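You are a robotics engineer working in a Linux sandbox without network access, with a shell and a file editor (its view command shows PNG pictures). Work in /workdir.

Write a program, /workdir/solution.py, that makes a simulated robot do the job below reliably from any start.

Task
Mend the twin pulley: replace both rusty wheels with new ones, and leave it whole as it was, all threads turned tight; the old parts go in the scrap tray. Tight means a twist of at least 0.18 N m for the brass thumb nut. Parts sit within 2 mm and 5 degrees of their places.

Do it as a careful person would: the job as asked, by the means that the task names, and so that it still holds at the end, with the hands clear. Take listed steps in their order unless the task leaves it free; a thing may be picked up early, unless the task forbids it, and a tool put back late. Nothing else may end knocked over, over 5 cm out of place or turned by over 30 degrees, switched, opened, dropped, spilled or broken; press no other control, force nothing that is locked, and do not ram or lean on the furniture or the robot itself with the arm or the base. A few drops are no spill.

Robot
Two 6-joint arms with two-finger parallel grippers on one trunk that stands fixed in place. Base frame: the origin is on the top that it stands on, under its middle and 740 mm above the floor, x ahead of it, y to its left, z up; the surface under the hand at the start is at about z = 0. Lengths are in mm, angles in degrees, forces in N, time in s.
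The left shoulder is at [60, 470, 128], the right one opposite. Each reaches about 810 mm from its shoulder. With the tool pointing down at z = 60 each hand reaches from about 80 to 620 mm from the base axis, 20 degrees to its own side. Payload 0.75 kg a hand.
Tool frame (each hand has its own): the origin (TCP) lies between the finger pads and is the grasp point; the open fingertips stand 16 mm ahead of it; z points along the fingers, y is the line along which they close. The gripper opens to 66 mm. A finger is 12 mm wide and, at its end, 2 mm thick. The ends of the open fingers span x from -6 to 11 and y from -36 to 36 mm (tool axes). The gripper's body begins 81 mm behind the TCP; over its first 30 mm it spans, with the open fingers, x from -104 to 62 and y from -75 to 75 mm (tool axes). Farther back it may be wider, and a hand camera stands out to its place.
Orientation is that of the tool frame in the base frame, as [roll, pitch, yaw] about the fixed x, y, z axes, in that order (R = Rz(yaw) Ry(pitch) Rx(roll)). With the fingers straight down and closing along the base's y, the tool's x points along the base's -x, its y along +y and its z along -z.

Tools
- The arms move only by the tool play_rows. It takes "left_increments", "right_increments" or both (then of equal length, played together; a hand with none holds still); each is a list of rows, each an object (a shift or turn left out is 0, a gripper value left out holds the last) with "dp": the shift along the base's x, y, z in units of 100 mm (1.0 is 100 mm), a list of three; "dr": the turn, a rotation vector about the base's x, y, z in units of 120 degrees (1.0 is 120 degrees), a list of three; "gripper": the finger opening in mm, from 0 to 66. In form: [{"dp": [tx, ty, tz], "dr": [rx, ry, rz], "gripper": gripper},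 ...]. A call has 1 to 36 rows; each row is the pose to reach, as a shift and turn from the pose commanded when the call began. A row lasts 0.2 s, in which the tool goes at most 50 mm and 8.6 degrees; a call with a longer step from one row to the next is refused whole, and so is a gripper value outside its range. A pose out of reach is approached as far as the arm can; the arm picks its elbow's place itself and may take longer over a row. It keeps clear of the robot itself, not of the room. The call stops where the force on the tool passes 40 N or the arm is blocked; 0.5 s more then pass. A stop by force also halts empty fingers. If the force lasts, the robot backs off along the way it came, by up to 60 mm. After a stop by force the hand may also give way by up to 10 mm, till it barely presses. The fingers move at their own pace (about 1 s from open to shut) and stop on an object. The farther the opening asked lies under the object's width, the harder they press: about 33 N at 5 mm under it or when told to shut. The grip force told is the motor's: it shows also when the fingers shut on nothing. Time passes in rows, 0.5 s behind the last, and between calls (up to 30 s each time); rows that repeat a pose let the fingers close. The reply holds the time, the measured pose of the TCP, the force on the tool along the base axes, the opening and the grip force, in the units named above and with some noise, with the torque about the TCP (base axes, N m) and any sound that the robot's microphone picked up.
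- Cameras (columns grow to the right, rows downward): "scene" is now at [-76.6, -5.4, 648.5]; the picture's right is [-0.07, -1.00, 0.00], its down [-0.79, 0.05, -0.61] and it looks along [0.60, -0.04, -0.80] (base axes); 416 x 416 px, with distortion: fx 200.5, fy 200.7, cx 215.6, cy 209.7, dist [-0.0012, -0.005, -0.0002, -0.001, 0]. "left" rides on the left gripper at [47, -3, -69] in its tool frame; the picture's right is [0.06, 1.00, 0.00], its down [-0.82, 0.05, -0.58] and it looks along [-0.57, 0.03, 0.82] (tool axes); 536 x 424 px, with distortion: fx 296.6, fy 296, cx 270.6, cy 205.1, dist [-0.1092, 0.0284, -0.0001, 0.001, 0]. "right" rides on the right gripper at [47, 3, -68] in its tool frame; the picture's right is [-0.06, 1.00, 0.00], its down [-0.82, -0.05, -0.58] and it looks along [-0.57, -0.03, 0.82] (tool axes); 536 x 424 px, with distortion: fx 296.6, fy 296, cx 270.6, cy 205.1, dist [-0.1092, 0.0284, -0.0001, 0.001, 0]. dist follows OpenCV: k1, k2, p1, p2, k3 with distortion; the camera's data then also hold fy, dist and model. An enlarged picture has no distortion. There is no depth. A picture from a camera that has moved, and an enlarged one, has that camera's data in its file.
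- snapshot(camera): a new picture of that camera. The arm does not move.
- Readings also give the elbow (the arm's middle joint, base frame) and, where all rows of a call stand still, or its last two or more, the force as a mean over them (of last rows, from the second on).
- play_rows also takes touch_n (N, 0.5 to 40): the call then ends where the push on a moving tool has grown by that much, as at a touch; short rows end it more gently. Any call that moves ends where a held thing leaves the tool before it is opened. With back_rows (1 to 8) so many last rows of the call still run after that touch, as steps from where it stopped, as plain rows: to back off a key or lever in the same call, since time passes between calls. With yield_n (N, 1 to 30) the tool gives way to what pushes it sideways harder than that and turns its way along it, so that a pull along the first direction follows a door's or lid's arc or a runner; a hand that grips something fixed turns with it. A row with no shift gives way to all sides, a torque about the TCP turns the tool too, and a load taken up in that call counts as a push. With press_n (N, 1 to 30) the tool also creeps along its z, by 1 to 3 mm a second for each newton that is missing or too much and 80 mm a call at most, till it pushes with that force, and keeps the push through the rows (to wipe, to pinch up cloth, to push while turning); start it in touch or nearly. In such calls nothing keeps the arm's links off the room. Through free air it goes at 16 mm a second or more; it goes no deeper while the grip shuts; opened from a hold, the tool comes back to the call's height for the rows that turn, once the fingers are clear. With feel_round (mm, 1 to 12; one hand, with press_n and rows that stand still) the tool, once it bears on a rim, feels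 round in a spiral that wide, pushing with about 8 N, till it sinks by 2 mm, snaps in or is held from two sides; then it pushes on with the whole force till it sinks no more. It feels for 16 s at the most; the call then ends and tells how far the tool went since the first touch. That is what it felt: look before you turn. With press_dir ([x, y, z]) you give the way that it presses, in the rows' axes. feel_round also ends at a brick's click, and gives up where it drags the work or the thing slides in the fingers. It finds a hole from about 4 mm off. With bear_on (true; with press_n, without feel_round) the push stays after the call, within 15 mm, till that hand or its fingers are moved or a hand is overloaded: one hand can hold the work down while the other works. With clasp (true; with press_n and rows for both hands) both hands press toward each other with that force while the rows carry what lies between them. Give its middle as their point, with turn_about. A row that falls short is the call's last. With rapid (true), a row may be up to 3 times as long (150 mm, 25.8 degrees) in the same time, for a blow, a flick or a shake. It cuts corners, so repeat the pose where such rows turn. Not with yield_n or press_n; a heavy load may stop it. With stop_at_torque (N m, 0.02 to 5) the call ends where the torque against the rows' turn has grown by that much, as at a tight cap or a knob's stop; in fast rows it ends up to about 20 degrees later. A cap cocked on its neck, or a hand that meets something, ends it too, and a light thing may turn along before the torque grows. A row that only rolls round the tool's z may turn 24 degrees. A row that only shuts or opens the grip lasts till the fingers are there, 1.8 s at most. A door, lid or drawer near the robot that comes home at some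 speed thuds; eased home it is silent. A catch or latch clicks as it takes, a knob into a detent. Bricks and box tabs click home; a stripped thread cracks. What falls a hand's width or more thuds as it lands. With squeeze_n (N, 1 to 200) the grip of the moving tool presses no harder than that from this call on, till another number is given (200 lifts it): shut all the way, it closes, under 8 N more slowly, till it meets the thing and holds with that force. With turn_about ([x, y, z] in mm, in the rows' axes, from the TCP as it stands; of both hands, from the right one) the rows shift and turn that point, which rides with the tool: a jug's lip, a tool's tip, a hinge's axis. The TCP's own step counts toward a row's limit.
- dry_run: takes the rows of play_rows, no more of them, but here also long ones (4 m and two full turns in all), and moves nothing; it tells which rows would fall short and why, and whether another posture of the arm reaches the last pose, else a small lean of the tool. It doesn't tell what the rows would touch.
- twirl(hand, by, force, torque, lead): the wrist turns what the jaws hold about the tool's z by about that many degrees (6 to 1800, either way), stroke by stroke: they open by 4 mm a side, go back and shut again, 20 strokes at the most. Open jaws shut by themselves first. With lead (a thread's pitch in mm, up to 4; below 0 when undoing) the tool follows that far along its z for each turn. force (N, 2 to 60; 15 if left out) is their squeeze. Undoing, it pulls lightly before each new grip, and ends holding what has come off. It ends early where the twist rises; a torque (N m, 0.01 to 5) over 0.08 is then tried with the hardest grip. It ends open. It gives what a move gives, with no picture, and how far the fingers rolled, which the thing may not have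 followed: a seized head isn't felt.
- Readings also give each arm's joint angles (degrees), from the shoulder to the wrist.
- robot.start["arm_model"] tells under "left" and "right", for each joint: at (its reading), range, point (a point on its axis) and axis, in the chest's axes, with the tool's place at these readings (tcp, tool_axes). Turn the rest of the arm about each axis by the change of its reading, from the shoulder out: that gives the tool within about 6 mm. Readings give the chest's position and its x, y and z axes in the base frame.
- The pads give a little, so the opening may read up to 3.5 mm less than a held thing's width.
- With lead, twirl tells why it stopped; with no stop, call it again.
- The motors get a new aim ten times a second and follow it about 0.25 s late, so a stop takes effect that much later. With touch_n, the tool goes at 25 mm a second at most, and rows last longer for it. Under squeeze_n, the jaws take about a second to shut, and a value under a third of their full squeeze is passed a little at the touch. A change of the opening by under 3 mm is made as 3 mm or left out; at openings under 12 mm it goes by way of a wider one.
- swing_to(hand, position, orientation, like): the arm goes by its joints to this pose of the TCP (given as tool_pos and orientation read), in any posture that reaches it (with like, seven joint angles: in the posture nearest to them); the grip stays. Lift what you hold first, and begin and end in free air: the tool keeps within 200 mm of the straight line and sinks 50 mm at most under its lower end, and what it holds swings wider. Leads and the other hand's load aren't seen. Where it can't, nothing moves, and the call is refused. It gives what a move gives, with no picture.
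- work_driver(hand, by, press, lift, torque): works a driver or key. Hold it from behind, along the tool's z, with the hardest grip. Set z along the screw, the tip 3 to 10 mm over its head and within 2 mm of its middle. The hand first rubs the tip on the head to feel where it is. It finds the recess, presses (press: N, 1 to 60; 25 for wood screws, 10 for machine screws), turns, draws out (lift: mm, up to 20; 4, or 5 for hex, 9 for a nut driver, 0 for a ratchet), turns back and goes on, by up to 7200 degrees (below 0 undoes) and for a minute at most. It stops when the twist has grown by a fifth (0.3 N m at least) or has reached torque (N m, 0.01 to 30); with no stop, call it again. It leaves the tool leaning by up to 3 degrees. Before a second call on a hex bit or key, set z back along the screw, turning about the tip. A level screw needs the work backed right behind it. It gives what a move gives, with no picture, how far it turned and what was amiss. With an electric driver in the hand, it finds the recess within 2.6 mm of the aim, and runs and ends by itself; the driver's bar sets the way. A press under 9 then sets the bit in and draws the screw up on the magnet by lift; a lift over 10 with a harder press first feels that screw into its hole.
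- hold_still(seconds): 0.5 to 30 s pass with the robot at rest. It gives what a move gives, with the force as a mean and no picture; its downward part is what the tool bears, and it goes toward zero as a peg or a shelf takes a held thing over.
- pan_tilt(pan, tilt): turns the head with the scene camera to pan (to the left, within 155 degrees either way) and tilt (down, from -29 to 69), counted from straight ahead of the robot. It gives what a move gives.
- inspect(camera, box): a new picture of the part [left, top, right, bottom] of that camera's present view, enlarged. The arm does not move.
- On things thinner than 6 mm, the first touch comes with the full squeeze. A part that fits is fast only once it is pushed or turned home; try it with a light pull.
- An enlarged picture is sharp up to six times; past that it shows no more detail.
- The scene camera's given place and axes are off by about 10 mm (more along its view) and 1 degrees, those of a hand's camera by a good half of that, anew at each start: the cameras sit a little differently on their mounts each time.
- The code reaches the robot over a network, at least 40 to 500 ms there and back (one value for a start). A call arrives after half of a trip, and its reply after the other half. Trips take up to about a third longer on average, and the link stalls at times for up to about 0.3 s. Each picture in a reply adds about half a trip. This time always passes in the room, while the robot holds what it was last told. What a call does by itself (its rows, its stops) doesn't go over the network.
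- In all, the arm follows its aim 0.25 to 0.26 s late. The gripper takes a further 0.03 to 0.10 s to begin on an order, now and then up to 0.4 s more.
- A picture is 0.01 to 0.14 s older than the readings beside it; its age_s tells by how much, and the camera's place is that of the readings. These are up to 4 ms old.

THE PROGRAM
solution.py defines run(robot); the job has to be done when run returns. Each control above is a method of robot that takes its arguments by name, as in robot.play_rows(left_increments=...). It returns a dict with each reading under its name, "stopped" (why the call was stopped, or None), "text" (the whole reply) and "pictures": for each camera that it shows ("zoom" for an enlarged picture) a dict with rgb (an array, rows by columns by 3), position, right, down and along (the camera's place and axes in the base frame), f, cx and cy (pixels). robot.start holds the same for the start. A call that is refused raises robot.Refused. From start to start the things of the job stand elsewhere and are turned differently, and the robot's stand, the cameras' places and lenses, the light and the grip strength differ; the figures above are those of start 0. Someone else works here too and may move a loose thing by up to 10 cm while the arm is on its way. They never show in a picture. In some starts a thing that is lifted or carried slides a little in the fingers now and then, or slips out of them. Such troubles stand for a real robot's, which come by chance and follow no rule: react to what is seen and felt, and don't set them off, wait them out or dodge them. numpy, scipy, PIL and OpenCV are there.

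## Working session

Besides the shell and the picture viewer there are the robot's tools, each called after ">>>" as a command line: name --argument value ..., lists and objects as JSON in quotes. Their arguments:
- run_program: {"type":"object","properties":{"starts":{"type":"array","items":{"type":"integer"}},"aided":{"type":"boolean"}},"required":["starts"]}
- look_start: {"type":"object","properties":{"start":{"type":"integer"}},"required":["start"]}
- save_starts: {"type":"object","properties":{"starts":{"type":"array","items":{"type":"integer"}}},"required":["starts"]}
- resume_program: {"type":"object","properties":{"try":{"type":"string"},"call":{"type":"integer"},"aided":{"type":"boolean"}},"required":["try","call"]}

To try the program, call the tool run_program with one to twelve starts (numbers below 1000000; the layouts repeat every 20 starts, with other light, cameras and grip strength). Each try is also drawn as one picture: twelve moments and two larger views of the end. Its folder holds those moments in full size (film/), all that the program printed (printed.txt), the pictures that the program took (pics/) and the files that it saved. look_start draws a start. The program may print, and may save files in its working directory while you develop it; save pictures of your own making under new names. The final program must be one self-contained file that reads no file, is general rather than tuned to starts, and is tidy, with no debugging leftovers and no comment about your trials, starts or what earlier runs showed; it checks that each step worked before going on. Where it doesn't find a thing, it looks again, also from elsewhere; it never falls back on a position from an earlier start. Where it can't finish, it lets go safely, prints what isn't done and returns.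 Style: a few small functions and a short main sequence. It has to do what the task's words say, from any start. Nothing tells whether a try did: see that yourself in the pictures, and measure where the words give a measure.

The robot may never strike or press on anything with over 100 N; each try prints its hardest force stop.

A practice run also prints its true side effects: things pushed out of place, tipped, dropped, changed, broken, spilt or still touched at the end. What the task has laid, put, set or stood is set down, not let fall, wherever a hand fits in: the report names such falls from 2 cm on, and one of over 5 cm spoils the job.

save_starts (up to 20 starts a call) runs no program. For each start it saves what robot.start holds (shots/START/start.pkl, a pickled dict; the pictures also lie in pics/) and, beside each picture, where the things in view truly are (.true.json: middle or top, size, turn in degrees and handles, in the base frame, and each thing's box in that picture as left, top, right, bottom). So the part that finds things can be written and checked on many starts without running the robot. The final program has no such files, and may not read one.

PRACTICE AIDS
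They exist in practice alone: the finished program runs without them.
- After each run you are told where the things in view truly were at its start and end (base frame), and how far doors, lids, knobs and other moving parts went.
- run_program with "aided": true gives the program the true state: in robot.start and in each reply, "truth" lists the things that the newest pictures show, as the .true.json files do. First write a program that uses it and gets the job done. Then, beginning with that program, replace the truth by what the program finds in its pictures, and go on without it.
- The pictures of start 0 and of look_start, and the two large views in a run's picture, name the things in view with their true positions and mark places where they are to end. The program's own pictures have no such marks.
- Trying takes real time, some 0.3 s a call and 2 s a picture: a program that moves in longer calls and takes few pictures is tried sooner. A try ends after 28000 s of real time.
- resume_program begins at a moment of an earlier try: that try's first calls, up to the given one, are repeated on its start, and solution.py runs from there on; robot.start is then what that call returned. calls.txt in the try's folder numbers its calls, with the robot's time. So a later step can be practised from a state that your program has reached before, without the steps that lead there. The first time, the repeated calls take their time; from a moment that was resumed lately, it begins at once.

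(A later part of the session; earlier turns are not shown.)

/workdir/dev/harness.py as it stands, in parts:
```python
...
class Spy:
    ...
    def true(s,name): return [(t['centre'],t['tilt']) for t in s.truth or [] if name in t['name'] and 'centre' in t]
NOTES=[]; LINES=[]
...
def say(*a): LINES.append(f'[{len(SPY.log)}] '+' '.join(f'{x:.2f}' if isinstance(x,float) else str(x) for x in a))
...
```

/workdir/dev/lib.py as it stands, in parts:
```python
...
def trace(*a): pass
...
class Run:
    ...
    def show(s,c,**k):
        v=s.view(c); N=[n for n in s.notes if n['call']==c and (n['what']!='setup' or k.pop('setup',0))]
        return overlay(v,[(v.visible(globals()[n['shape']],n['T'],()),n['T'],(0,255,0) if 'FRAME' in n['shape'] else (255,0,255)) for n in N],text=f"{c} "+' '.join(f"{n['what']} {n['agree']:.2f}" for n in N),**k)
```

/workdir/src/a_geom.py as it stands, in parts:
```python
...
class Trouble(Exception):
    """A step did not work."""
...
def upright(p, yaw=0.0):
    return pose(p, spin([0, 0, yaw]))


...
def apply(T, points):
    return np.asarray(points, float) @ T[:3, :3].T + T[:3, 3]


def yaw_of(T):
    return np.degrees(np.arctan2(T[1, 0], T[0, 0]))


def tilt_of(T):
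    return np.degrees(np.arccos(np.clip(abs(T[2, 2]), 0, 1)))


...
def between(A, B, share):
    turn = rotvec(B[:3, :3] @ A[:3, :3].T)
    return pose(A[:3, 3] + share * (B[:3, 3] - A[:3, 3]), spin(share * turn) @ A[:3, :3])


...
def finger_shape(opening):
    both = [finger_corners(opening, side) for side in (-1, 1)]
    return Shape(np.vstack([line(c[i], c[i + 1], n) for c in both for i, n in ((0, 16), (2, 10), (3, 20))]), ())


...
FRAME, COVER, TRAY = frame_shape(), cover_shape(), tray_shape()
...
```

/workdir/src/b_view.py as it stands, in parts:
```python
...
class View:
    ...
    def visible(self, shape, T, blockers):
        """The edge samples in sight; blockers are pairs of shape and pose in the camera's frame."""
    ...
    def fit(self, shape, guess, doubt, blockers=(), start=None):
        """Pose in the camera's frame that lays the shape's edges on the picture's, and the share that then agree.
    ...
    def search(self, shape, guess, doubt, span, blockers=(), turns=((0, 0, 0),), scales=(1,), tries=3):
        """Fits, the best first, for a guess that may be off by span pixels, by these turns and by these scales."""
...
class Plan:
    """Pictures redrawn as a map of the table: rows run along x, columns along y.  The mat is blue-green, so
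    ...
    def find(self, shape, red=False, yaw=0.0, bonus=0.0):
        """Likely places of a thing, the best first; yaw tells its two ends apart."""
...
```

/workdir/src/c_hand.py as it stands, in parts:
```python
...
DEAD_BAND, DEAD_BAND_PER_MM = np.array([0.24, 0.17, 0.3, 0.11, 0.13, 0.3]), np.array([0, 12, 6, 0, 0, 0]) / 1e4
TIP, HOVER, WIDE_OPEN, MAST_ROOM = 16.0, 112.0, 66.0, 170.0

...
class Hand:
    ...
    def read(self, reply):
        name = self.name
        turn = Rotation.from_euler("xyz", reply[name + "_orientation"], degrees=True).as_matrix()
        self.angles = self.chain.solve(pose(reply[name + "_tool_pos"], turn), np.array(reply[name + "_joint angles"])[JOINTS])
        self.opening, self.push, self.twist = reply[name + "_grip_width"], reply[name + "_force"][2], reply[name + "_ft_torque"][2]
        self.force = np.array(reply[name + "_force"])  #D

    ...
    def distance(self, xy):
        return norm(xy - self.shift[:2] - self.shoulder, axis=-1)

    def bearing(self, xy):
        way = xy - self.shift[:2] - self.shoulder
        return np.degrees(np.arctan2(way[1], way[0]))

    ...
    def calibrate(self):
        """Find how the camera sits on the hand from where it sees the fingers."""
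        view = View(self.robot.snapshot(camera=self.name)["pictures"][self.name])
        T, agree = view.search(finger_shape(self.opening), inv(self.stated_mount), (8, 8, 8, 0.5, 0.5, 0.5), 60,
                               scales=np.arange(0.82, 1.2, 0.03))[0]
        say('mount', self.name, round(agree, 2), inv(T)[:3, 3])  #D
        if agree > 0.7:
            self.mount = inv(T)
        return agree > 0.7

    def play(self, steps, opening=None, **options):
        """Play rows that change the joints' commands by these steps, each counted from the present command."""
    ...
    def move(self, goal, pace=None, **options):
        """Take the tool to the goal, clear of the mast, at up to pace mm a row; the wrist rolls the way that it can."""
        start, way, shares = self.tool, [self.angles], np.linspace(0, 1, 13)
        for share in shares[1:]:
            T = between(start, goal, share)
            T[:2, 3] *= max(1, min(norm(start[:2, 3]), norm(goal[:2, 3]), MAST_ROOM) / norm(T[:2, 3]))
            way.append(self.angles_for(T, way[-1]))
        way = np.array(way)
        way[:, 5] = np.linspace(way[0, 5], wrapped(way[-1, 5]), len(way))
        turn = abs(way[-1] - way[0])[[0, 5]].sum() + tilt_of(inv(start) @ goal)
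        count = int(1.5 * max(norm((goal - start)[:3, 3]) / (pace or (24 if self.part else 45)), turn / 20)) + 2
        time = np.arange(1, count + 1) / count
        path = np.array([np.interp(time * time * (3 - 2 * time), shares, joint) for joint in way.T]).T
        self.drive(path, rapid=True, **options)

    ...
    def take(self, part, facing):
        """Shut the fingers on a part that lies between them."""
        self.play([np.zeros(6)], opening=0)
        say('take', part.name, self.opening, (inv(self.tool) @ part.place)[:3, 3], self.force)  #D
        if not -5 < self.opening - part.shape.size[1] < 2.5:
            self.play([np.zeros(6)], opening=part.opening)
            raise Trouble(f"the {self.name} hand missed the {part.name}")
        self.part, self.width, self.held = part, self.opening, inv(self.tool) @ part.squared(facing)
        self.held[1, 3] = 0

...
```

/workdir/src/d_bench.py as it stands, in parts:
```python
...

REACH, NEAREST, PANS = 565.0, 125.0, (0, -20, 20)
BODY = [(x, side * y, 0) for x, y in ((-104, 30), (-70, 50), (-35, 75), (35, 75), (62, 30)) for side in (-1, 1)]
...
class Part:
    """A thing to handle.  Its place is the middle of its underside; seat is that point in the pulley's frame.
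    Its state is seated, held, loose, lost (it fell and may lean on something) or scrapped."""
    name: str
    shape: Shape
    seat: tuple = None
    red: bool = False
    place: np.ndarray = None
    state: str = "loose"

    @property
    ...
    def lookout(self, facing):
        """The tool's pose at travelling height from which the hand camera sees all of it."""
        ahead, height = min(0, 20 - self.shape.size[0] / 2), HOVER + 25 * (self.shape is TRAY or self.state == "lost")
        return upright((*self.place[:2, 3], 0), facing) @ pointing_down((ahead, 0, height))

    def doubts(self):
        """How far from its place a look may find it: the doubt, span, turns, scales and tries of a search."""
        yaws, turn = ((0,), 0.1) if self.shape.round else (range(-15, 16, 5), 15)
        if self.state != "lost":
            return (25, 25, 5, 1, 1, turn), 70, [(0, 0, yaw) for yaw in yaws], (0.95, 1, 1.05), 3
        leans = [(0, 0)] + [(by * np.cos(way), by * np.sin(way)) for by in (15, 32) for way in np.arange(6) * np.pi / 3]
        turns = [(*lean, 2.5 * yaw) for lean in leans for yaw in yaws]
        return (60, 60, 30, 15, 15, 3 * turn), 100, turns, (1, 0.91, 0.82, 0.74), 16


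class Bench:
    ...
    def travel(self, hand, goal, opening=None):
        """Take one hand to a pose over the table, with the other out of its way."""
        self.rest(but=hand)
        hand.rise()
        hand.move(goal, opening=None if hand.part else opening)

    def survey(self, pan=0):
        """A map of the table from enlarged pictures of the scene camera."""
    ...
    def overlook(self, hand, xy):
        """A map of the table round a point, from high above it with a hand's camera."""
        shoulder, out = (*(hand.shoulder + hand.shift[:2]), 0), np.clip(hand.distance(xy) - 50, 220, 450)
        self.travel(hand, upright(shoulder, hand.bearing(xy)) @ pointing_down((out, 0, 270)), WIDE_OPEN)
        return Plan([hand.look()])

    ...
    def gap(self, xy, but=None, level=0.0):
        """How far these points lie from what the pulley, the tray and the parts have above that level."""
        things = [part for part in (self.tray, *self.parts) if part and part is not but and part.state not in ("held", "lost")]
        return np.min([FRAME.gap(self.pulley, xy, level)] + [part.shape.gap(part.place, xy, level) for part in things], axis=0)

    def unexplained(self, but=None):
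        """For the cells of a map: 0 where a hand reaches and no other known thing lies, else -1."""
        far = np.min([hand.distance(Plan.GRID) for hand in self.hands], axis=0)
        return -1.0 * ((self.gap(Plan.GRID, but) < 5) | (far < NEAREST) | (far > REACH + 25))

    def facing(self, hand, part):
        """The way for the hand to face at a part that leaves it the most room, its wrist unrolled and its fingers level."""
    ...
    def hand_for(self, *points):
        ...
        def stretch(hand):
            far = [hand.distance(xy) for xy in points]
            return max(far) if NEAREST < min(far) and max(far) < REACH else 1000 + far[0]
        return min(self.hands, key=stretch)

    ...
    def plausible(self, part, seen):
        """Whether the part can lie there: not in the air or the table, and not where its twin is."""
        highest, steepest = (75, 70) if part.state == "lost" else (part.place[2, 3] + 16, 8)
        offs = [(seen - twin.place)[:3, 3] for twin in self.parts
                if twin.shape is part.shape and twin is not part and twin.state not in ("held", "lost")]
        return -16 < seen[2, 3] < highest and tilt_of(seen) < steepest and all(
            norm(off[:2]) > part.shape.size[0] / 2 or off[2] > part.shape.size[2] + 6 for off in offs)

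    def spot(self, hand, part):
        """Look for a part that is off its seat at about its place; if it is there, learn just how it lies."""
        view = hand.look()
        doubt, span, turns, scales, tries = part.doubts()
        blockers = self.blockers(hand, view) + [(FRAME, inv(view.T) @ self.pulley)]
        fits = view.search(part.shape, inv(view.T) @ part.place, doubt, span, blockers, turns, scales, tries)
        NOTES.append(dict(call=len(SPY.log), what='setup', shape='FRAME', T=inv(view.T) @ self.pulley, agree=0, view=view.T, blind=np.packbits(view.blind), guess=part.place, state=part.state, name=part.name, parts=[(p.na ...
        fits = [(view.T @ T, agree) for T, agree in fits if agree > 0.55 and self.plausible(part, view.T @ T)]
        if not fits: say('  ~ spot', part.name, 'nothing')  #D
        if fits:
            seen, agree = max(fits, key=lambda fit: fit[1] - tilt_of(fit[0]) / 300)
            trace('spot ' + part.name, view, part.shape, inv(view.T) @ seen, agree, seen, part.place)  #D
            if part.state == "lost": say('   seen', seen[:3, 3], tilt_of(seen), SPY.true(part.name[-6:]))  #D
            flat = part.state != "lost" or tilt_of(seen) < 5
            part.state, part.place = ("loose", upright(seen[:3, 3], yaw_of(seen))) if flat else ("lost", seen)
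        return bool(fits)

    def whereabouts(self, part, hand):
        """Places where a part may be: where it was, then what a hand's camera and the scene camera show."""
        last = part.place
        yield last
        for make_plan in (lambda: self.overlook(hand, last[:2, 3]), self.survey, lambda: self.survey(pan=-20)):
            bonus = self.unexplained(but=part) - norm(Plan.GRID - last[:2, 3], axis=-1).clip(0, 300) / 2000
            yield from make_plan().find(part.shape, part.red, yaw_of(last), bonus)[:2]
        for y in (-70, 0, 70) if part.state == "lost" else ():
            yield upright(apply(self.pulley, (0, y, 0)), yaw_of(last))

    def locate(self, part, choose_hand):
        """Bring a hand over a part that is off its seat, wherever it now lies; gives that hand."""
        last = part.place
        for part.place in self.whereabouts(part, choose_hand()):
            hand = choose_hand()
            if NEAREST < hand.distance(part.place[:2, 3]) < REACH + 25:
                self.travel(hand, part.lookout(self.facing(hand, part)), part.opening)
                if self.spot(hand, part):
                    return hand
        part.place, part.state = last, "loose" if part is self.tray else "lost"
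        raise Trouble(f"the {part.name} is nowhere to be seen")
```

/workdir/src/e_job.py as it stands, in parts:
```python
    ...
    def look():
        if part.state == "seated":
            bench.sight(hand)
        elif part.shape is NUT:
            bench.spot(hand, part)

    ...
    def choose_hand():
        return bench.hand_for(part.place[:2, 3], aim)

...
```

```bash
cd /workdir && cat src/e_job.py; cat build.sh; cat dev/x_drop.py
```

```text
# ---------------------------------------------------------------- getting one's bearings

def check_cameras(bench):
    """Take the hands up and aside, and find how their cameras sit."""
    for hand in bench.hands:
        hand.move(raised(hand.tool, max(0, 270 - hand.tool[2, 3])), opening=WIDE_OPEN)
    bench.rest()
    for hand in bench.hands:
        if not hand.calibrate():
            hand.roll(35)
            raise Trouble(f"the {hand.name} camera does not make out its fingers")


def find_pulley(bench, *parts):
    """Find the pulley with the scene camera and both hands' cameras; their difference corrects the scene camera."""
    for pan in PANS:
        for bench.pulley in bench.survey(pan).find(FRAME)[:1]:
            for hand in bench.hands:
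                bench.sight_from_afar(hand)
            bench.scene_error = pose((*np.mean([hand.shift[:2] for hand in bench.hands], axis=0), 0))
            bench.pulley, bench.parts = inv(bench.scene_error) @ bench.pulley, list(parts)
            for hand in bench.hands:
                hand.shift -= bench.scene_error[:3, 3]
            for part in parts:
                part.state, part.place = "seated", bench.seat(part)
            say('pulley', bench.pulley[:2, 3], yaw_of(bench.pulley), bench.scene_error[:2, 3], [(h.shift, h.bend[3:]) for h in bench.hands])  #D
            return
    raise Trouble("the pulley is not in sight")


def find_tray_and_spares(bench, *wheels):
    """Find the scrap tray and the two new wheels, and map the free room on the mat."""
    for pan in PANS:
        plan, bench.tray = bench.survey(pan), None
        for place in plan.find(TRAY, red=True, yaw=90)[:1]:
            bench.tray = Part("scrap tray", TRAY, red=True, place=place)
            places = plan.find(WHEEL, bonus=bench.unexplained())
            say('survey', place[:2, 3], [w[:2, 3] for w in places])  #D
            if len(places) >= 2:
                for wheel, place in zip(wheels, sorted(places[:2], key=lambda T: T[1, 3])):
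                    wheel.place = place
                bench.parts += wheels
                return bench.map_room(plan)
    raise Trouble("the tray and two new wheels are not all in sight")


def go_over(bench, hand, xy, facing, opening=None):
    """Bring the hand over a point of the pulley, and find where it truly is."""
    bench.travel(hand, pointing_down((*xy, HOVER), facing), opening)
    try:
        bench.sight(hand)
    except Trouble:
        bench.sight_from_afar(hand)
        raise


def measure(bench, hand, part):
    """Measure the height at which a part sits on its pin."""
    view = bench.sight(hand, doubted=part)
    blockers = bench.blockers(hand, view, part) + [(FRAME, inv(view.T) @ bench.pulley)]
    T, agree = view.search(part.shape, inv(view.T) @ part.place, (0.1, 0.1, 6, 1, 1, 1), 30, blockers)[0]
    trace('measure ' + part.name, view, part.shape, T, agree, view.T @ T, part.place)  #D
    off = (view.T @ T - part.place)[:3, 3]
    if agree < 0.45 or norm(off[:2]) > 2:
        part.state, part.place = "lost", raised(part.place, -part.place[2, 3])
        raise Trouble(f"the {part.name} is not on its pin")
    part.place = raised(part.place, off[2])


# ---------------------------------------------------------------- handling

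def grip(bench, hand, part, facing):
    """Lower the open fingers round a part close below them, and shut them on it."""
    def look():
        if part.state == "seated":
            bench.sight(hand)
        elif part.shape is NUT:
            bench.spot(hand, part)

    hand.line_up(lambda: part.grasp(facing), look, 6, 1.2 if part.shape is NUT else 1.8)
    hand.feel((hand.tool - part.grasp(facing))[2, 3])
    hand.take(part, facing)


def pick(bench, part, aim):
    """Take a part off its pin or from where it lies, with a hand that also reaches the point aim if one does."""
    def choose_hand():
        return bench.hand_for(part.place[:2, 3], aim)

    hand = choose_hand() if part.state == "seated" else bench.locate(part, choose_hand)
    facing = bench.facing(hand, part)
    if part.state == "seated":
        go_over(bench, hand, part.grasp(facing)[:2, 3], facing, part.opening)
    else:
        hand.move(pointing_down((*part.grasp(facing)[:2, 3], HOVER), facing))
        hand.move(raised(part.grasp(facing), 26), pace=25)
        if not bench.spot(hand, part):
            part.state = "lost"
            raise Trouble(f"the {part.name} is no longer under the hand")
    grip(bench, hand, part, facing)
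    part.state = "held"
    hand.rise(9 if part.place[2, 3] > 10 else None)
    return hand


def set_down(hand, place, state, leeway=9.0):
    """Set the held part down on a level surface; tells whether it touched within leeway of that."""
    part = hand.part
    hand.carry(raised(place, HOVER - TIP - place[2, 3]))
    hand.look()
    touch = raised(place, max(0, TIP - hand.held[2, 3]))
    hand.carry(hand.above(touch, 22))
    hand.carry(hand.above(touch, 9), pace=8)
    hand.feel((hand.load - touch)[2, 3] + 12)
    say('set down', part.name, hand.load[:3, 3], touch[2, 3], tilt_of(hand.load), hand.force)  #D
    clear = (hand.load - touch)[2, 3] < leeway + 25 * (part.state == "lost")
    if clear:
        part.state, part.place = state, upright((*hand.load[:2, 3], place[2, 3]), yaw_of(hand.load))
        hand.release()
    hand.rise()
    return clear


def park(bench, hand, *other_hands):
    """Set the held part down on a free spot of the mat, in reach of the other hands as well."""
    part = hand.part
    for _ in range(3):
        xy = bench.free_spot(part, [hand, *other_hands])
        part.place = upright((*xy, 0), yaw_of(hand.load))
        if set_down(hand, upright((*xy, 0), bench.facing(hand, part)), "loose"):
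            return
        bench.room_low = np.minimum(bench.room_low, norm(Plan.GRID - xy, axis=-1) - 40)
    raise Trouble(f"there is no clear spot for the {part.name}")


def fetch(bench, part, aim):
    """Get a part squarely into a hand that reaches the point aim, by way of the mat if need be; gives that hand."""
    for _ in range(3):
        hand = pick(bench, part, aim)
        if hand.distance(aim) < REACH + 5 and tilt_of(hand.held) < 7:
            return hand
        park(bench, hand, bench.hand_for(aim))
    raise Trouble(f"no hand can bring the {part.name} to its place")


def enter(bench, hand, goal, depth):
    """Press the part lightly on the pin's top and slide it about until its hole has sunk by depth over the pin."""
    hand.nudge(down=(hand.load - goal)[2, 3] + 4)
    for attempt in range(9):
        bench.sight(hand)
        off = (hand.load - goal)[:3, 3]
        say('enter', off, hand.force)  #D
        if off[2] < -depth:
            return True
        aside = 0.25 * max(0, attempt - 1) * np.array([np.cos(2.4 * attempt), np.sin(2.4 * attempt)])
        hand.nudge(aside - off[:2], down=1.5 * (attempt < 6 and hand.push < 5))
    return False


def thread(bench, hand, top, depth, facing):
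    """Put the held part's hole over its pin, whose top is at that height; gives the part's pose on its seat."""
    part = hand.part
    goal = upright((*bench.seat(part)[:2, 3], top), facing)
    go_over(bench, hand, (goal @ inv(hand.held))[:2, 3], facing)
    for _ in range(3):
        hand.line_up(lambda: goal, lambda: bench.sight(hand), 4, 1.0)
        if enter(bench, hand, goal, depth):
            return raised(goal, part.seat[2] - top)
        hand.move(raised(hand.tool, 12))
    raise Trouble(f"the {part.name} does not go onto its pin")


# ---------------------------------------------------------------- the steps for wheels, collars and cover

def set_aside(bench, part):
    """Lay a part on the mat, unless it already lies there."""
    if part.state != "loose" or part.place[2, 3] > 7 or FRAME.gap(bench.pulley, part.place[:2, 3]) < 20 + part.shape.size[0] / 2:
        park(bench, pick(bench, part, part.place[:2, 3]))


def scrap(bench, wheel):
    """Lay an old wheel in the free half of the tray."""
    if wheel.state != "scrapped":
        hand = fetch(bench, wheel, bench.tray.place[:2, 3])
        bench.locate(bench.tray, lambda: hand)
        xy = apply(bench.tray.place, (40 * bench.free_half, 0, 0))[:2]
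        if not set_down(hand, upright((*xy, TRAY_FLOOR), bench.facing(hand, bench.tray)), "scrapped", leeway=18):
            raise Trouble(f"the {wheel.name} does not reach the tray's floor")
        bench.free_half *= -1


def put_on(bench, part):
    """Slide a part down its pin, let go, and see that it sits on its seat."""
    hand = fetch(bench, part, bench.seat(part)[:2, 3])
    facing = bench.facing(hand, Part(part.name, part.shape, place=bench.seat(part), state="seated"))
    seat = thread(bench, hand, STUD_TOP if part.shape is COVER else PIN_TOP, 2.0, facing)
    for wiggle in (0, 1.5, -1.5, 0):
        hand.carry(raised(seat, 1) @ upright((0, 0, 0), wiggle), pace=5)
        hand.feel((hand.load - seat)[2, 3] + 1)
        bench.sight(hand)
        say('slid', (inv(seat) @ hand.load)[:3, 3], tilt_of(hand.load), hand.force)  #D
        if (hand.load - seat)[2, 3] < 3:
            break
    part.state, part.place = "seated", seat
    hand.release()
    hand.move(raised(hand.tool, 30))
    measure(bench, hand, part)
    if (part.place - seat)[2, 3] > 1.7:
        raise Trouble(f"the {part.name} does not sit on its seat")
    part.place = seat


# ---------------------------------------------------------------- the steps for the nut

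STROKE, THREAD_END, TIGHT = 320.0, 64.5, 0.18


def wind_back(bench, hand, nut, way):
    """Roll the open hand back over the nut for a stroke that way round, measure the nut's height and grip it."""
    facing = hand.bearing(nut.place[:2, 3]) - way * STROKE / 2
    hand.nudge(down=min(0, (hand.tool - nut.grasp(facing))[2, 3] - 7), pressing=False)
    hand.move(hand.above(nut.grasp(facing), 8), opening=nut.opening)
    measure(bench, hand, nut)
    say('nut height', nut.place[2, 3], SPY.true('nut'))  #D
    grip(bench, hand, nut, facing)


def comes_off(bench, hand):
    """Pull on the gripped nut, and see whether it leaves the stud."""
    hand.feel(-10, force=10)
    bench.sight(hand)
    say('pulled', hand.load[2, 3], hand.force)  #D
    if hand.load[2, 3] > THREAD_END + 2 and hand.opening > hand.width - 4:
        hand.part.state = "held"
        hand.rise()
        return True
    hand.part.state = "seated"
    hand.release()
    return False


def unscrew(bench, nut):
    """Turn the nut off stroke by stroke, and set it aside."""
    if nut.state != "seated":
        return set_aside(bench, nut)
    hand = bench.hand_for(nut.place[:2, 3])
    go_over(bench, hand, nut.place[:2, 3], yaw_of(bench.pulley), nut.opening)
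    for _ in range(14):
        wind_back(bench, hand, nut, 1)
        hand.roll(STROKE)
        if nut.place[2, 3] < THREAD_END - 3.5:
            hand.release()
        elif comes_off(bench, hand):
            return park(bench, hand)
    raise Trouble("the brass thumb nut does not come off")


def start_thread(bench, nut):
    """Set the nut on the stud, give it a first stroke and make sure that the thread has taken it."""
    xy = bench.pulley[:2, 3]
    hand = fetch(bench, nut, xy)
    thread(bench, hand, STUD_TOP, 1.2, hand.bearing(xy) + STROKE / 2)
    say('held', hand.held[:3, 3], tilt_of(hand.held), tilt_of(hand.tool))  #D
    hand.feel(3, force=4)
    hand.roll(-STROKE, pace=12)
    nut.place = upright((*xy, THREAD_END - 1))
    if comes_off(bench, hand):
        raise Trouble("the brass thumb nut does not take the thread")


def tighten(hand, idle):
    """Turn the gripped nut on in small steps until it is well tight or the fingers slip round it; gives the
    greatest twist beyond the idle twist of the wrist's friction."""
    turned, strained, best = 0, 0, 0.0
    while turned < STROKE and strained < 15 and best < 1.8 * TIGHT:
        step = 3 if hand.twist - idle > 0.08 or best > 0.15 else 12
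        hand.roll(-step, pace=6)
        turned, best = turned + step, max(best, hand.twist - idle)
        strained += best > 0.15
        say('twist', turned, hand.twist - idle, hand.opening, [t['yaw'] for t in SPY.truth or [] if 'nut' in t['name']])  #D
    return best


def screw_on(bench, nut):
    """Put the nut on the stud, run it down and tighten it."""
    if nut.state != "seated":
        start_thread(bench, nut)
    hand, idle, twists = bench.hand_for(nut.place[:2, 3]), [], []
    go_over(bench, hand, nut.place[:2, 3], yaw_of(bench.pulley), nut.opening)
    for _ in range(14):
        wind_back(bench, hand, nut, -1)
        if nut.place[2, 3] > nut.seat[2] + 2:
            hand.roll(-STROKE)
            idle.append(hand.twist)
        else:
            twists.append(tighten(hand, np.median(idle or 0.08)))
        hand.release()
        if max(twists, default=0) > 1.8 * TIGHT or sum(twist > 1.3 * TIGHT for twist in twists) > 1:
            return print(f"the brass thumb nut is tightened with {max(twists):.2f} N m")
    raise Trouble("the brass thumb nut does not get tight")


# ---------------------------------------------------------------- trouble, and the job

def find_fallen(bench, part):
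    """Find a part that was lost; it may have fallen into the tray or onto its own pin."""
    bench.locate(part, lambda: bench.hand_for(part.place[:2, 3]))
    off, (along, across, height) = (part.place - bench.seat(part))[:3, 3], apply(inv(bench.tray.place), part.place[:3, 3])
    if part.red and abs(along) < 65 and abs(across) < 40 and height < 18:
        part.state, bench.free_half = "scrapped", -np.sign(along)
    elif norm(off[:2]) < 5 and off[2] > -6 and tilt_of(part.place) < 10:
        part.state, part.place = "seated", raised(bench.seat(part), max(0, off[2]))


def empty(bench, hand):
    """Put down what the hand holds, and take it up."""
    if hand.part and hand.part.state == "seated":
        hand.release()
    hand.rise(9)
    if hand.part:
        park(bench, hand)


def persist(bench, step, *parts):
    """Do a step; after trouble, empty the hands, find what fell and try again.  Tells whether it got done."""
    for attempt in range(7):
        try:
            for hand in bench.hands if attempt else ():
                empty(bench, hand)
            for part in bench.parts:
                if part.state == "lost":
                    find_fallen(bench, part)
            step(bench, *parts)
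            return True
        except (Trouble, bench.robot.Refused) as trouble:
            print(trouble)
            if 'nowhere' in str(trouble) and attempt > 1: break  #D
    return False


def withdraw(bench):
    """Leave the hands empty and clear; a part that cannot be put away is lowered until it rests, and let go."""
    for hand in bench.hands:
        with suppress(Trouble, bench.robot.Refused):
            empty(bench, hand)
        with suppress(Trouble, bench.robot.Refused):
            if hand.part:
                hand.feel(hand.load[2, 3] + 10)
                hand.release()
    with suppress(Trouble, bench.robot.Refused):
        bench.rest()


def run(robot):
    bench = Bench(robot)
    nut, cover = Part("brass thumb nut", NUT, (0, 0, 57)), Part("cover plate", COVER, (0, 0, 49))
    collars = [Part("steel collar", COLLAR, (0, y, 40)) for y in (-PIN_Y, PIN_Y)]
    old_wheels = [Part("rusty wheel", WHEEL, (0, y, 28), red=True) for y in (-PIN_Y, PIN_Y)]
    new_wheels = [Part("new wheel", WHEEL, (0, y, 28)) for y in (-PIN_Y, PIN_Y)]

    steps = [(check_cameras,), (find_pulley, nut, cover, *collars, *old_wheels), (find_tray_and_spares, *new_wheels)]
    steps += [(unscrew, nut)] + [(set_aside, part) for part in (cover, *collars)] + [(scrap, wheel) for wheel in old_wheels]
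    steps += [(put_on, part) for part in (*new_wheels, *collars, cover)] + [(screw_on, nut)]
    while steps and persist(bench, *steps[0]):
        steps.pop(0)
    withdraw(bench)
    for step, *parts in steps:
        print("not done:", step.__name__.replace("_", " "), ", ".join(part.name for part in parts))
#!/bin/bash
cd /workdir
if [ "$1" = final ]; then cat src/[a-z]_*.py | grep -v '#D$' > solution.py; else cat src/[a-z]_*.py dev/harness.py $1 > solution.py; fi
python3 -c "import ast;ast.parse(open('solution.py').read())" && wc -l solution.py

# artificial drops, to practise the recovery
_drive=Hand.drive; _rng=None
def drive(self,path,pressing=False,**options):
    global _rng
    if _rng is None: _rng=np.random.default_rng(int(abs(self.robot.start['pictures']['scene']['position'][0])*1000+abs(self.robot.start['pictures']['scene']['position'][1])*77))
    a,b=self.chain.forward(path[0])[0],self.chain.forward(path[-1])[0]
    if self.part and self.part.state=='held' and len(path)>=8 and norm((a-b)[:2,3])>80 and getattr(self.part,'drops',0)<2 and _rng.random()<DROP:
        self.part.drops=getattr(self.part,'drops',0)+1
        SPY.drop=(int(_rng.integers(1,min(len(path),36)-2)),self.opening)
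    _drive(self,path,pressing,**options)
Hand.drive=drive; DROP=0.4
_get=Spy.__getattr__
def _ga(s,name):
    if name=='drop': return None
    call=_get(s,name)
    if name!='play_rows' or not s.drop: return call
    def dropping(**k):
        (n,w),s.drop=s.drop,None
        key=[a for a in k if 'increments' in a][0]; rows=[dict(r) for r in k[key][:n+3]]
        rows[n]['gripper']=min(66,w+14); rows+=[dict(rows[-1],gripper=min(66,w+14))]*1+[dict(rows[-1],gripper=0)]; k[key]=rows[:36]
        r=dict(call(**k)); r['stopped']='DROPPED on purpose'; return r
    return dropping
Spy.__getattr__=_ga
```

```bash
cd /workdir && cat dev/harness.py; cat dev/t5.py; cat dev/brief.py; ls; ls runs 2>/dev/null | tail -30
```

```text
# ======== development harness
import pickle as _pk, time as _time
np.set_printoptions(precision=1,suppress=True,linewidth=200)
class Spy:
    def __init__(s,robot):
        s._r=robot; s.start=robot.start; s.Refused=robot.Refused; s.log=[]; s.truth=robot.start.get('truth'); s.last=robot.start
    def __getattr__(s,name):
        def call(**k):
            r=getattr(s._r,name)(**k)
            e=dict(r); e['pictures']={c:{a:b for a,b in p.items() if a!='rgb'} for c,p in r.get('pictures',{}).items()}
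            s.log.append((name,k,e)); s.truth=r.get('truth',s.truth)
            if 't' in r: s.last=r
            for l in r['text'].split('\n'):
                if 'sound' in l or 'heard' in l: say('SOUND',l)
            return r
        return call
    def true(s,name): return [(t['centre'],t['tilt']) for t in s.truth or [] if name in t['name'] and 'centre' in t]
NOTES=[]; LINES=[]
_run=run
def run(robot):
    global SPY
    SPY=Spy(robot)
    try: _run(SPY)
    except Exception as e:
        import traceback; _print('CRASH',repr(e),[(f.name,f.lineno) for f in traceback.extract_tb(e.__traceback__)][2:])
    finally:
        _pk.dump(dict(start={k:v for k,v in robot.start.items() if k!='pictures'},log=SPY.log,notes=NOTES),open('log.pkl','wb'))
        open('say.txt','w').write('\n'.join(LINES)+'\n')
def say(*a): LINES.append(f'[{len(SPY.log)}] '+' '.join(f'{x:.2f}' if isinstance(x,float) else str(x) for x in a))
_print=print
def print(*a): say('PRINT',*a); _print(f'[{len(SPY.log)}]',*a)
def trace(what,view,shape,T,agree,new,old):
    d=inv(old)@new; name=[k for k,v in globals().items() if v is shape][0]
    NOTES.append(dict(call=len(SPY.log),what=what,shape=name,T=T,agree=agree,new=new,old=old))
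    say('  ~',what,round(agree,2),d[:3,3],rotvec(d[:3,:3]))
exec(open('/workdir/dev/lib.py').read())
import time
from multiprocessing import Pool
np.set_printoptions(precision=0)
SH={'brass thumb nut':NUT,'cover plate':COVER,'steel collar':COLLAR,'rusty wheel':WHEEL,'new wheel':WHEEL}
def cases(runs):
    for d in runs:
        R=Run(d); P=np.array([t['centre'] for t in R.start['truth'] if 'nut' in t['name']][0]); P[2]=0; k=0; prev=-9
        for n in R.notes:
            if n['what']=='setup' and n['state']=='lost' and n['view'][2,3]>175:
                v=R.view(n['call']); v.T=n['view']; v.blind=np.unpackbits(n['blind']).reshape(v.blind.shape); pul=v.T@n['T']
                tr=[(apply(pul,np.array(t['centre'])-P),t['tilt']) for t in R.log[n['call']-1][2]['truth'] if n['name'][-9:] in t['name'] and 'centre' in t]
                yield d[-3:],n,v,pul,tr
def work(case):
    d,n,v,pul,tr=case; sh=SH[n['name']]; part=Part(n['name'],sh,place=n['guess'],state='lost')
    bl=[(SH[a],inv(v.T)@p) for a,s,p in n['parts'] if s=='seated']+[(FRAME,n['T'])]
    t=time.time(); doubt,span,turns,scales,tries=part.doubts()
    F=v.search(sh,inv(v.T)@part.place,doubt,span,bl,turns,scales,tries); out=[]; seen=[]
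    for T,a in F:
        S=v.T@T; c=apply(S,(0,0,sh.size[2]/2))
        if a<.5 or not -16<S[2,3]<75 or any(norm(c-s)<4 for s in seen): continue
        seen.append(c); e=min([norm(c-p) for p,_ in tr]+[999]); vis=len(v.visible(sh,T,bl))/len(sh.edges)
        out.append(f"{'*' if e<14 else ''}{a:.2f}/v{vis:.1f}/t{tilt_of(S):.0f}/z{S[2,3]:.0f}")
    inview=[int(v.shows(v.project(apply(inv(v.T),p)))) and int(norm(v.project(apply(inv(v.T),p))-v.project(apply(inv(v.T),part.place[:3,3])))) for p,_ in tr]
    return f"{d} {n['call']} {n['name'][-6:]} {inview} {[b for _,b in tr]} "+' '.join(out[:4])
if __name__=='__main__':
    C=list(cases(sys.argv[1:])); print(len(C),os.cpu_count())
    with Pool(4) as p:
        for l in p.map(work,C): print(l)
import sys,glob,re
f=glob.glob('/workdir/runs/'+sys.argv[1]+'*')[0]+'/say.txt'; lo,hi=int(sys.argv[2]),int(sys.argv[3]); allv=len(sys.argv)>4
for l in open(f):
    m=re.match(r'\[(\d+)\]',l)
    if not m or not lo<=int(m[1])<=hi: continue
    if '~ frame' in l and not allv and float(l.split()[3])>0.7: continue
    if '~ held' in l and not allv and float(l.split()[3])>0.7: continue
    l=l.replace('; the commanded pose is now the measured one','').replace(' (the readings are from after the stop)','').replace('the force on the tool passed its limit','FORCE').replace('brass thumb ','')
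    print(re.sub(r'\[ ','[',re.sub(r' +',' ',l.strip()))[:150])
build.sh
dev
pics
runs
shots
solution.py
src
start0
007_start5
008_start0
009_start0
010_start100
010_start101
011_start100
011_start106
012_start100
012_start101
013_start100
013_start101
013_start106
013_start110
014_start100
015_start100
015_start101
015_start106
015_start110
016_start103
016_start117
016_start126
016_start130
017_start104
017_start107
017_start108
017_start111
017_start112
017_start114
017_start116
017_start119
```

```bash
cd /workdir && cp -r src dev/src_017 && python3 - <<'EOF'
import re
def sub(path, old, new, count=1):
    s=open(path).read()
    assert s.count(old)>=1, (path, old)
    assert count!=1 or s.count(old)==1, (path, old, s.count(old))
    open(path,'w').write(s.replace(old,new))
c='src/c_hand.py'; d='src/d_bench.py'; e='src/e_job.py'
sub(c,'''        T, agree = view.search(finger_shape(self.opening), inv(self.stated_mount), (8, 8, 8, 0.5, 0.5, 0.5), 60,
                               scales=np.arange(0.82, 1.2, 0.03))[0]
''','''        T, agree = view.search(finger_shape(self.opening), inv(self.stated_mount), (10, 10, 10, 0.5, 0.5, 0.5), 90,
                               scales=np.arange(0.7, 1.5, 0.03), tries=6)[0]
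''')
sub(c,'''        if agree > 0.7:
            self.mount = inv(T)
        return agree > 0.7''','''        if agree > 0.88:
            self.mount = inv(T)
        return agree > 0.88''')
sub(c,'''TIP, HOVER, WIDE_OPEN, MAST_ROOM = 16.0, 112.0, 66.0, 170.0''','''TIP, HOVER, WIDE_OPEN, MAST_ROOM, REACH = 16.0, 112.0, 66.0, 170.0, 565.0''')
sub(c,'''    def bearing(self, xy):''','''    def reaches(self, xy, stretch=0.0):
        """Whether the fingers get to these points of the table without meeting the mast or the shoulder."""
        past_mast = (xy[..., 0] > 115) | (self.side * xy[..., 1] > -20) & (norm(xy, axis=-1) > 75)
        return past_mast & (self.distance(xy) > 125) & (self.distance(xy) < REACH + stretch)

    def bearing(self, xy):''')
sub(c,'''        for share in shares[1:]:
            T = between(start, goal, share)
            T[:2, 3] *= max(1, min(norm(start[:2, 3]), norm(goal[:2, 3]), MAST_ROOM) / norm(T[:2, 3]))
''','''        detour = 1.5 * max(0, norm((goal - start)[:2, 3]) - 50)
        for share in shares[1:]:
            T = between(start, goal, share)
            room = min(MAST_ROOM, norm(start[:2, 3]) + detour * share, norm(goal[:2, 3]) + detour * (1 - share))
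            T[:2, 3] *= max(1, room / norm(T[:2, 3]))
''')
sub(d,'''REACH, NEAREST, PANS = 565.0, 125.0, (0, -20, 20)''','''PANS = 0, -20, 20''')
sub(d,'''    Its state is seated, held, loose, lost (it fell and may lean on something) or scrapped."""''',
 '''    Its state is seated, held, loose, scrapped, lost, or fallen (found again, and perhaps leaning on something)."""''')
sub(d,'''        if self.state != "lost":
            return (25, 25, 5, 1, 1, turn), 70, [(0, 0, yaw) for yaw in yaws], (0.95, 1, 1.05), 3
''','''        if self.state != "lost":
            doubt = (25, 25, 10, 8, 8, turn) if self.state == "fallen" else (25, 25, 5, 1, 1, turn)
            return doubt, 70, [(0, 0, yaw) for yaw in yaws], (0.95, 1, 1.05), 3
''')
sub(d,'''        far = np.min([hand.distance(Plan.GRID) for hand in self.hands], axis=0)
        return -1.0 * ((self.gap(Plan.GRID, but) < 5) | (far < NEAREST) | (far > REACH + 25))''',
'''        in_reach = np.any([hand.reaches(Plan.GRID, 25) for hand in self.hands], axis=0)
        return -1.0 * ((self.gap(Plan.GRID, but) < 5) | ~in_reach)''')
sub(d,'''            far = [hand.distance(xy) for xy in points]
            return max(far) if NEAREST < min(far) and max(far) < REACH else 1000 + far[0]
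''','''            if all(hand.reaches(xy) for xy in points):
                return max(hand.distance(xy) for xy in points)
            return 1000 + hand.distance(points[0]) + 1000 * (not hand.reaches(points[0], 25))
''')
sub(d,'''        highest, steepest = (75, 70) if part.state == "lost" else (part.place[2, 3] + 16, 8)
''','''        highest, steepest = 75 if part.state == "lost" else part.place[2, 3] + 16, 8 if part.state == "loose" else 60
''')
old=open(d).read(); i=old.index('    def spot(self'); 
new=old[:i]+'''    def spot(self, hand, part):
        """Look for a part that is off its seat at about its place; if it is there, learn just how it lies.
        The wide search for a lost part counts only a close match of a face that is in plain view."""
        view = hand.look()
        doubt, span, turns, scales, tries = part.doubts()
        blockers = self.blockers(hand, view) + [(FRAME, inv(view.T) @ self.pulley)]
        fits = view.search(part.shape, inv(view.T) @ part.place, doubt, span, blockers, turns, scales, tries)
        NOTES.append(dict(call=len(SPY.log), what='setup', shape='FRAME', T=inv(view.T) @ self.pulley, agree=0, view=view.T, blind=np.packbits(view.blind), guess=part.place, state=part.state, name=part.name, parts=[(p.name, p.state, p.place) for p in self.parts]))  #D
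        if part.state == "lost":
            fits = [(T, agree) for T, agree in fits if agree > 0.74 and -T[:3, 2] @ T[:3, 3] > 0.57 * norm(T[:3, 3])
                    and len(view.visible(part.shape, T, blockers)) > 0.45 * len(part.shape.edges)]
        fits = [(view.T @ T, agree) for T, agree in fits if agree > 0.55 and self.plausible(part, view.T @ T)]
        if not fits: say('  ~ spot', part.name, part.state, 'nothing')  #D
        if fits:
            seen, agree = max(fits, key=lambda fit: fit[1] - tilt_of(fit[0]) / 300)
            trace('spot ' + part.name, view, part.shape, inv(view.T) @ seen, agree, seen, part.place)  #D
            if part.state != "loose": say('   seen', seen[:3, 3], tilt_of(seen), SPY.true(part.name[-6:]))  #D
            part.place = upright(seen[:3, 3], yaw_of(seen)) if part.state == "loose" or tilt_of(seen) < 5 else seen
            part.state = "loose" if part.state == "loose" else "fallen"
        return bool(fits)

    def whereabouts(self, part, hand):
        """Places where a part may be: where it was, then what a hand's camera and the scene camera show."""
        last = part.place
        yield last
        for make_plan in (lambda: self.overlook(hand, last[:2, 3]), self.survey, lambda: self.survey(pan=-20)):
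            bonus = self.unexplained(but=part) - norm(Plan.GRID - last[:2, 3], axis=-1).clip(0, 300) / 2000
            yield from make_plan().find(part.shape, part.red, yaw_of(last), bonus)[:2]
        for y in (-70, 0, 70) if part.state == "lost" else ():
            yield upright(apply(self.pulley, (0, y, 0)), yaw_of(last))

    def locate(self, part, choose_hand):
        """Bring a hand over a part that is off its seat, wherever it now lies; gives that hand.
        A lost part has to be seen twice."""
        last, state = part.place, part.state
        for part.place in self.whereabouts(part, choose_hand()):
            for _ in range(2 if state == "lost" else 1):
                hand = choose_hand()
                if not hand.reaches(part.place[:2, 3], 25):
                    break
                self.travel(hand, part.lookout(self.facing(hand, part)), part.opening)
                if not self.spot(hand, part):
                    break
            else:
                return hand
            part.state = state = "lost" if state == "fallen" else state
        part.place, part.state = last, "loose" if part is self.tray else "lost"
        raise Trouble(f"the {part.name} is nowhere to be seen")
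'''
open(d,'w').write(new)
sub(e,'''        if hand.distance(aim) < REACH + 5 and tilt_of(hand.held) < 7:''','''        if hand.reaches(aim, 5) and tilt_of(hand.held) < 7:''')
sub(e,'''    if part.state != "loose" or part.place[2, 3] > 7 or FRAME.gap(bench.pulley, part.place[:2, 3]) < 20 + part.shape.size[0] / 2:
''','''    if part.state != "loose":
''')
sub(c,'''            self.play([np.zeros(6)], opening=part.opening)
            raise Trouble(f"the {self.name} hand missed''','''            self.play([np.zeros(6)], opening=part.opening)
            part.state = "seated" if part.state == "seated" else "lost"
            raise Trouble(f"the {self.name} hand missed''')
EOF
grep -n "NEAREST" src/*.py; ./build.sh
```

```text
1237 solution.py
```

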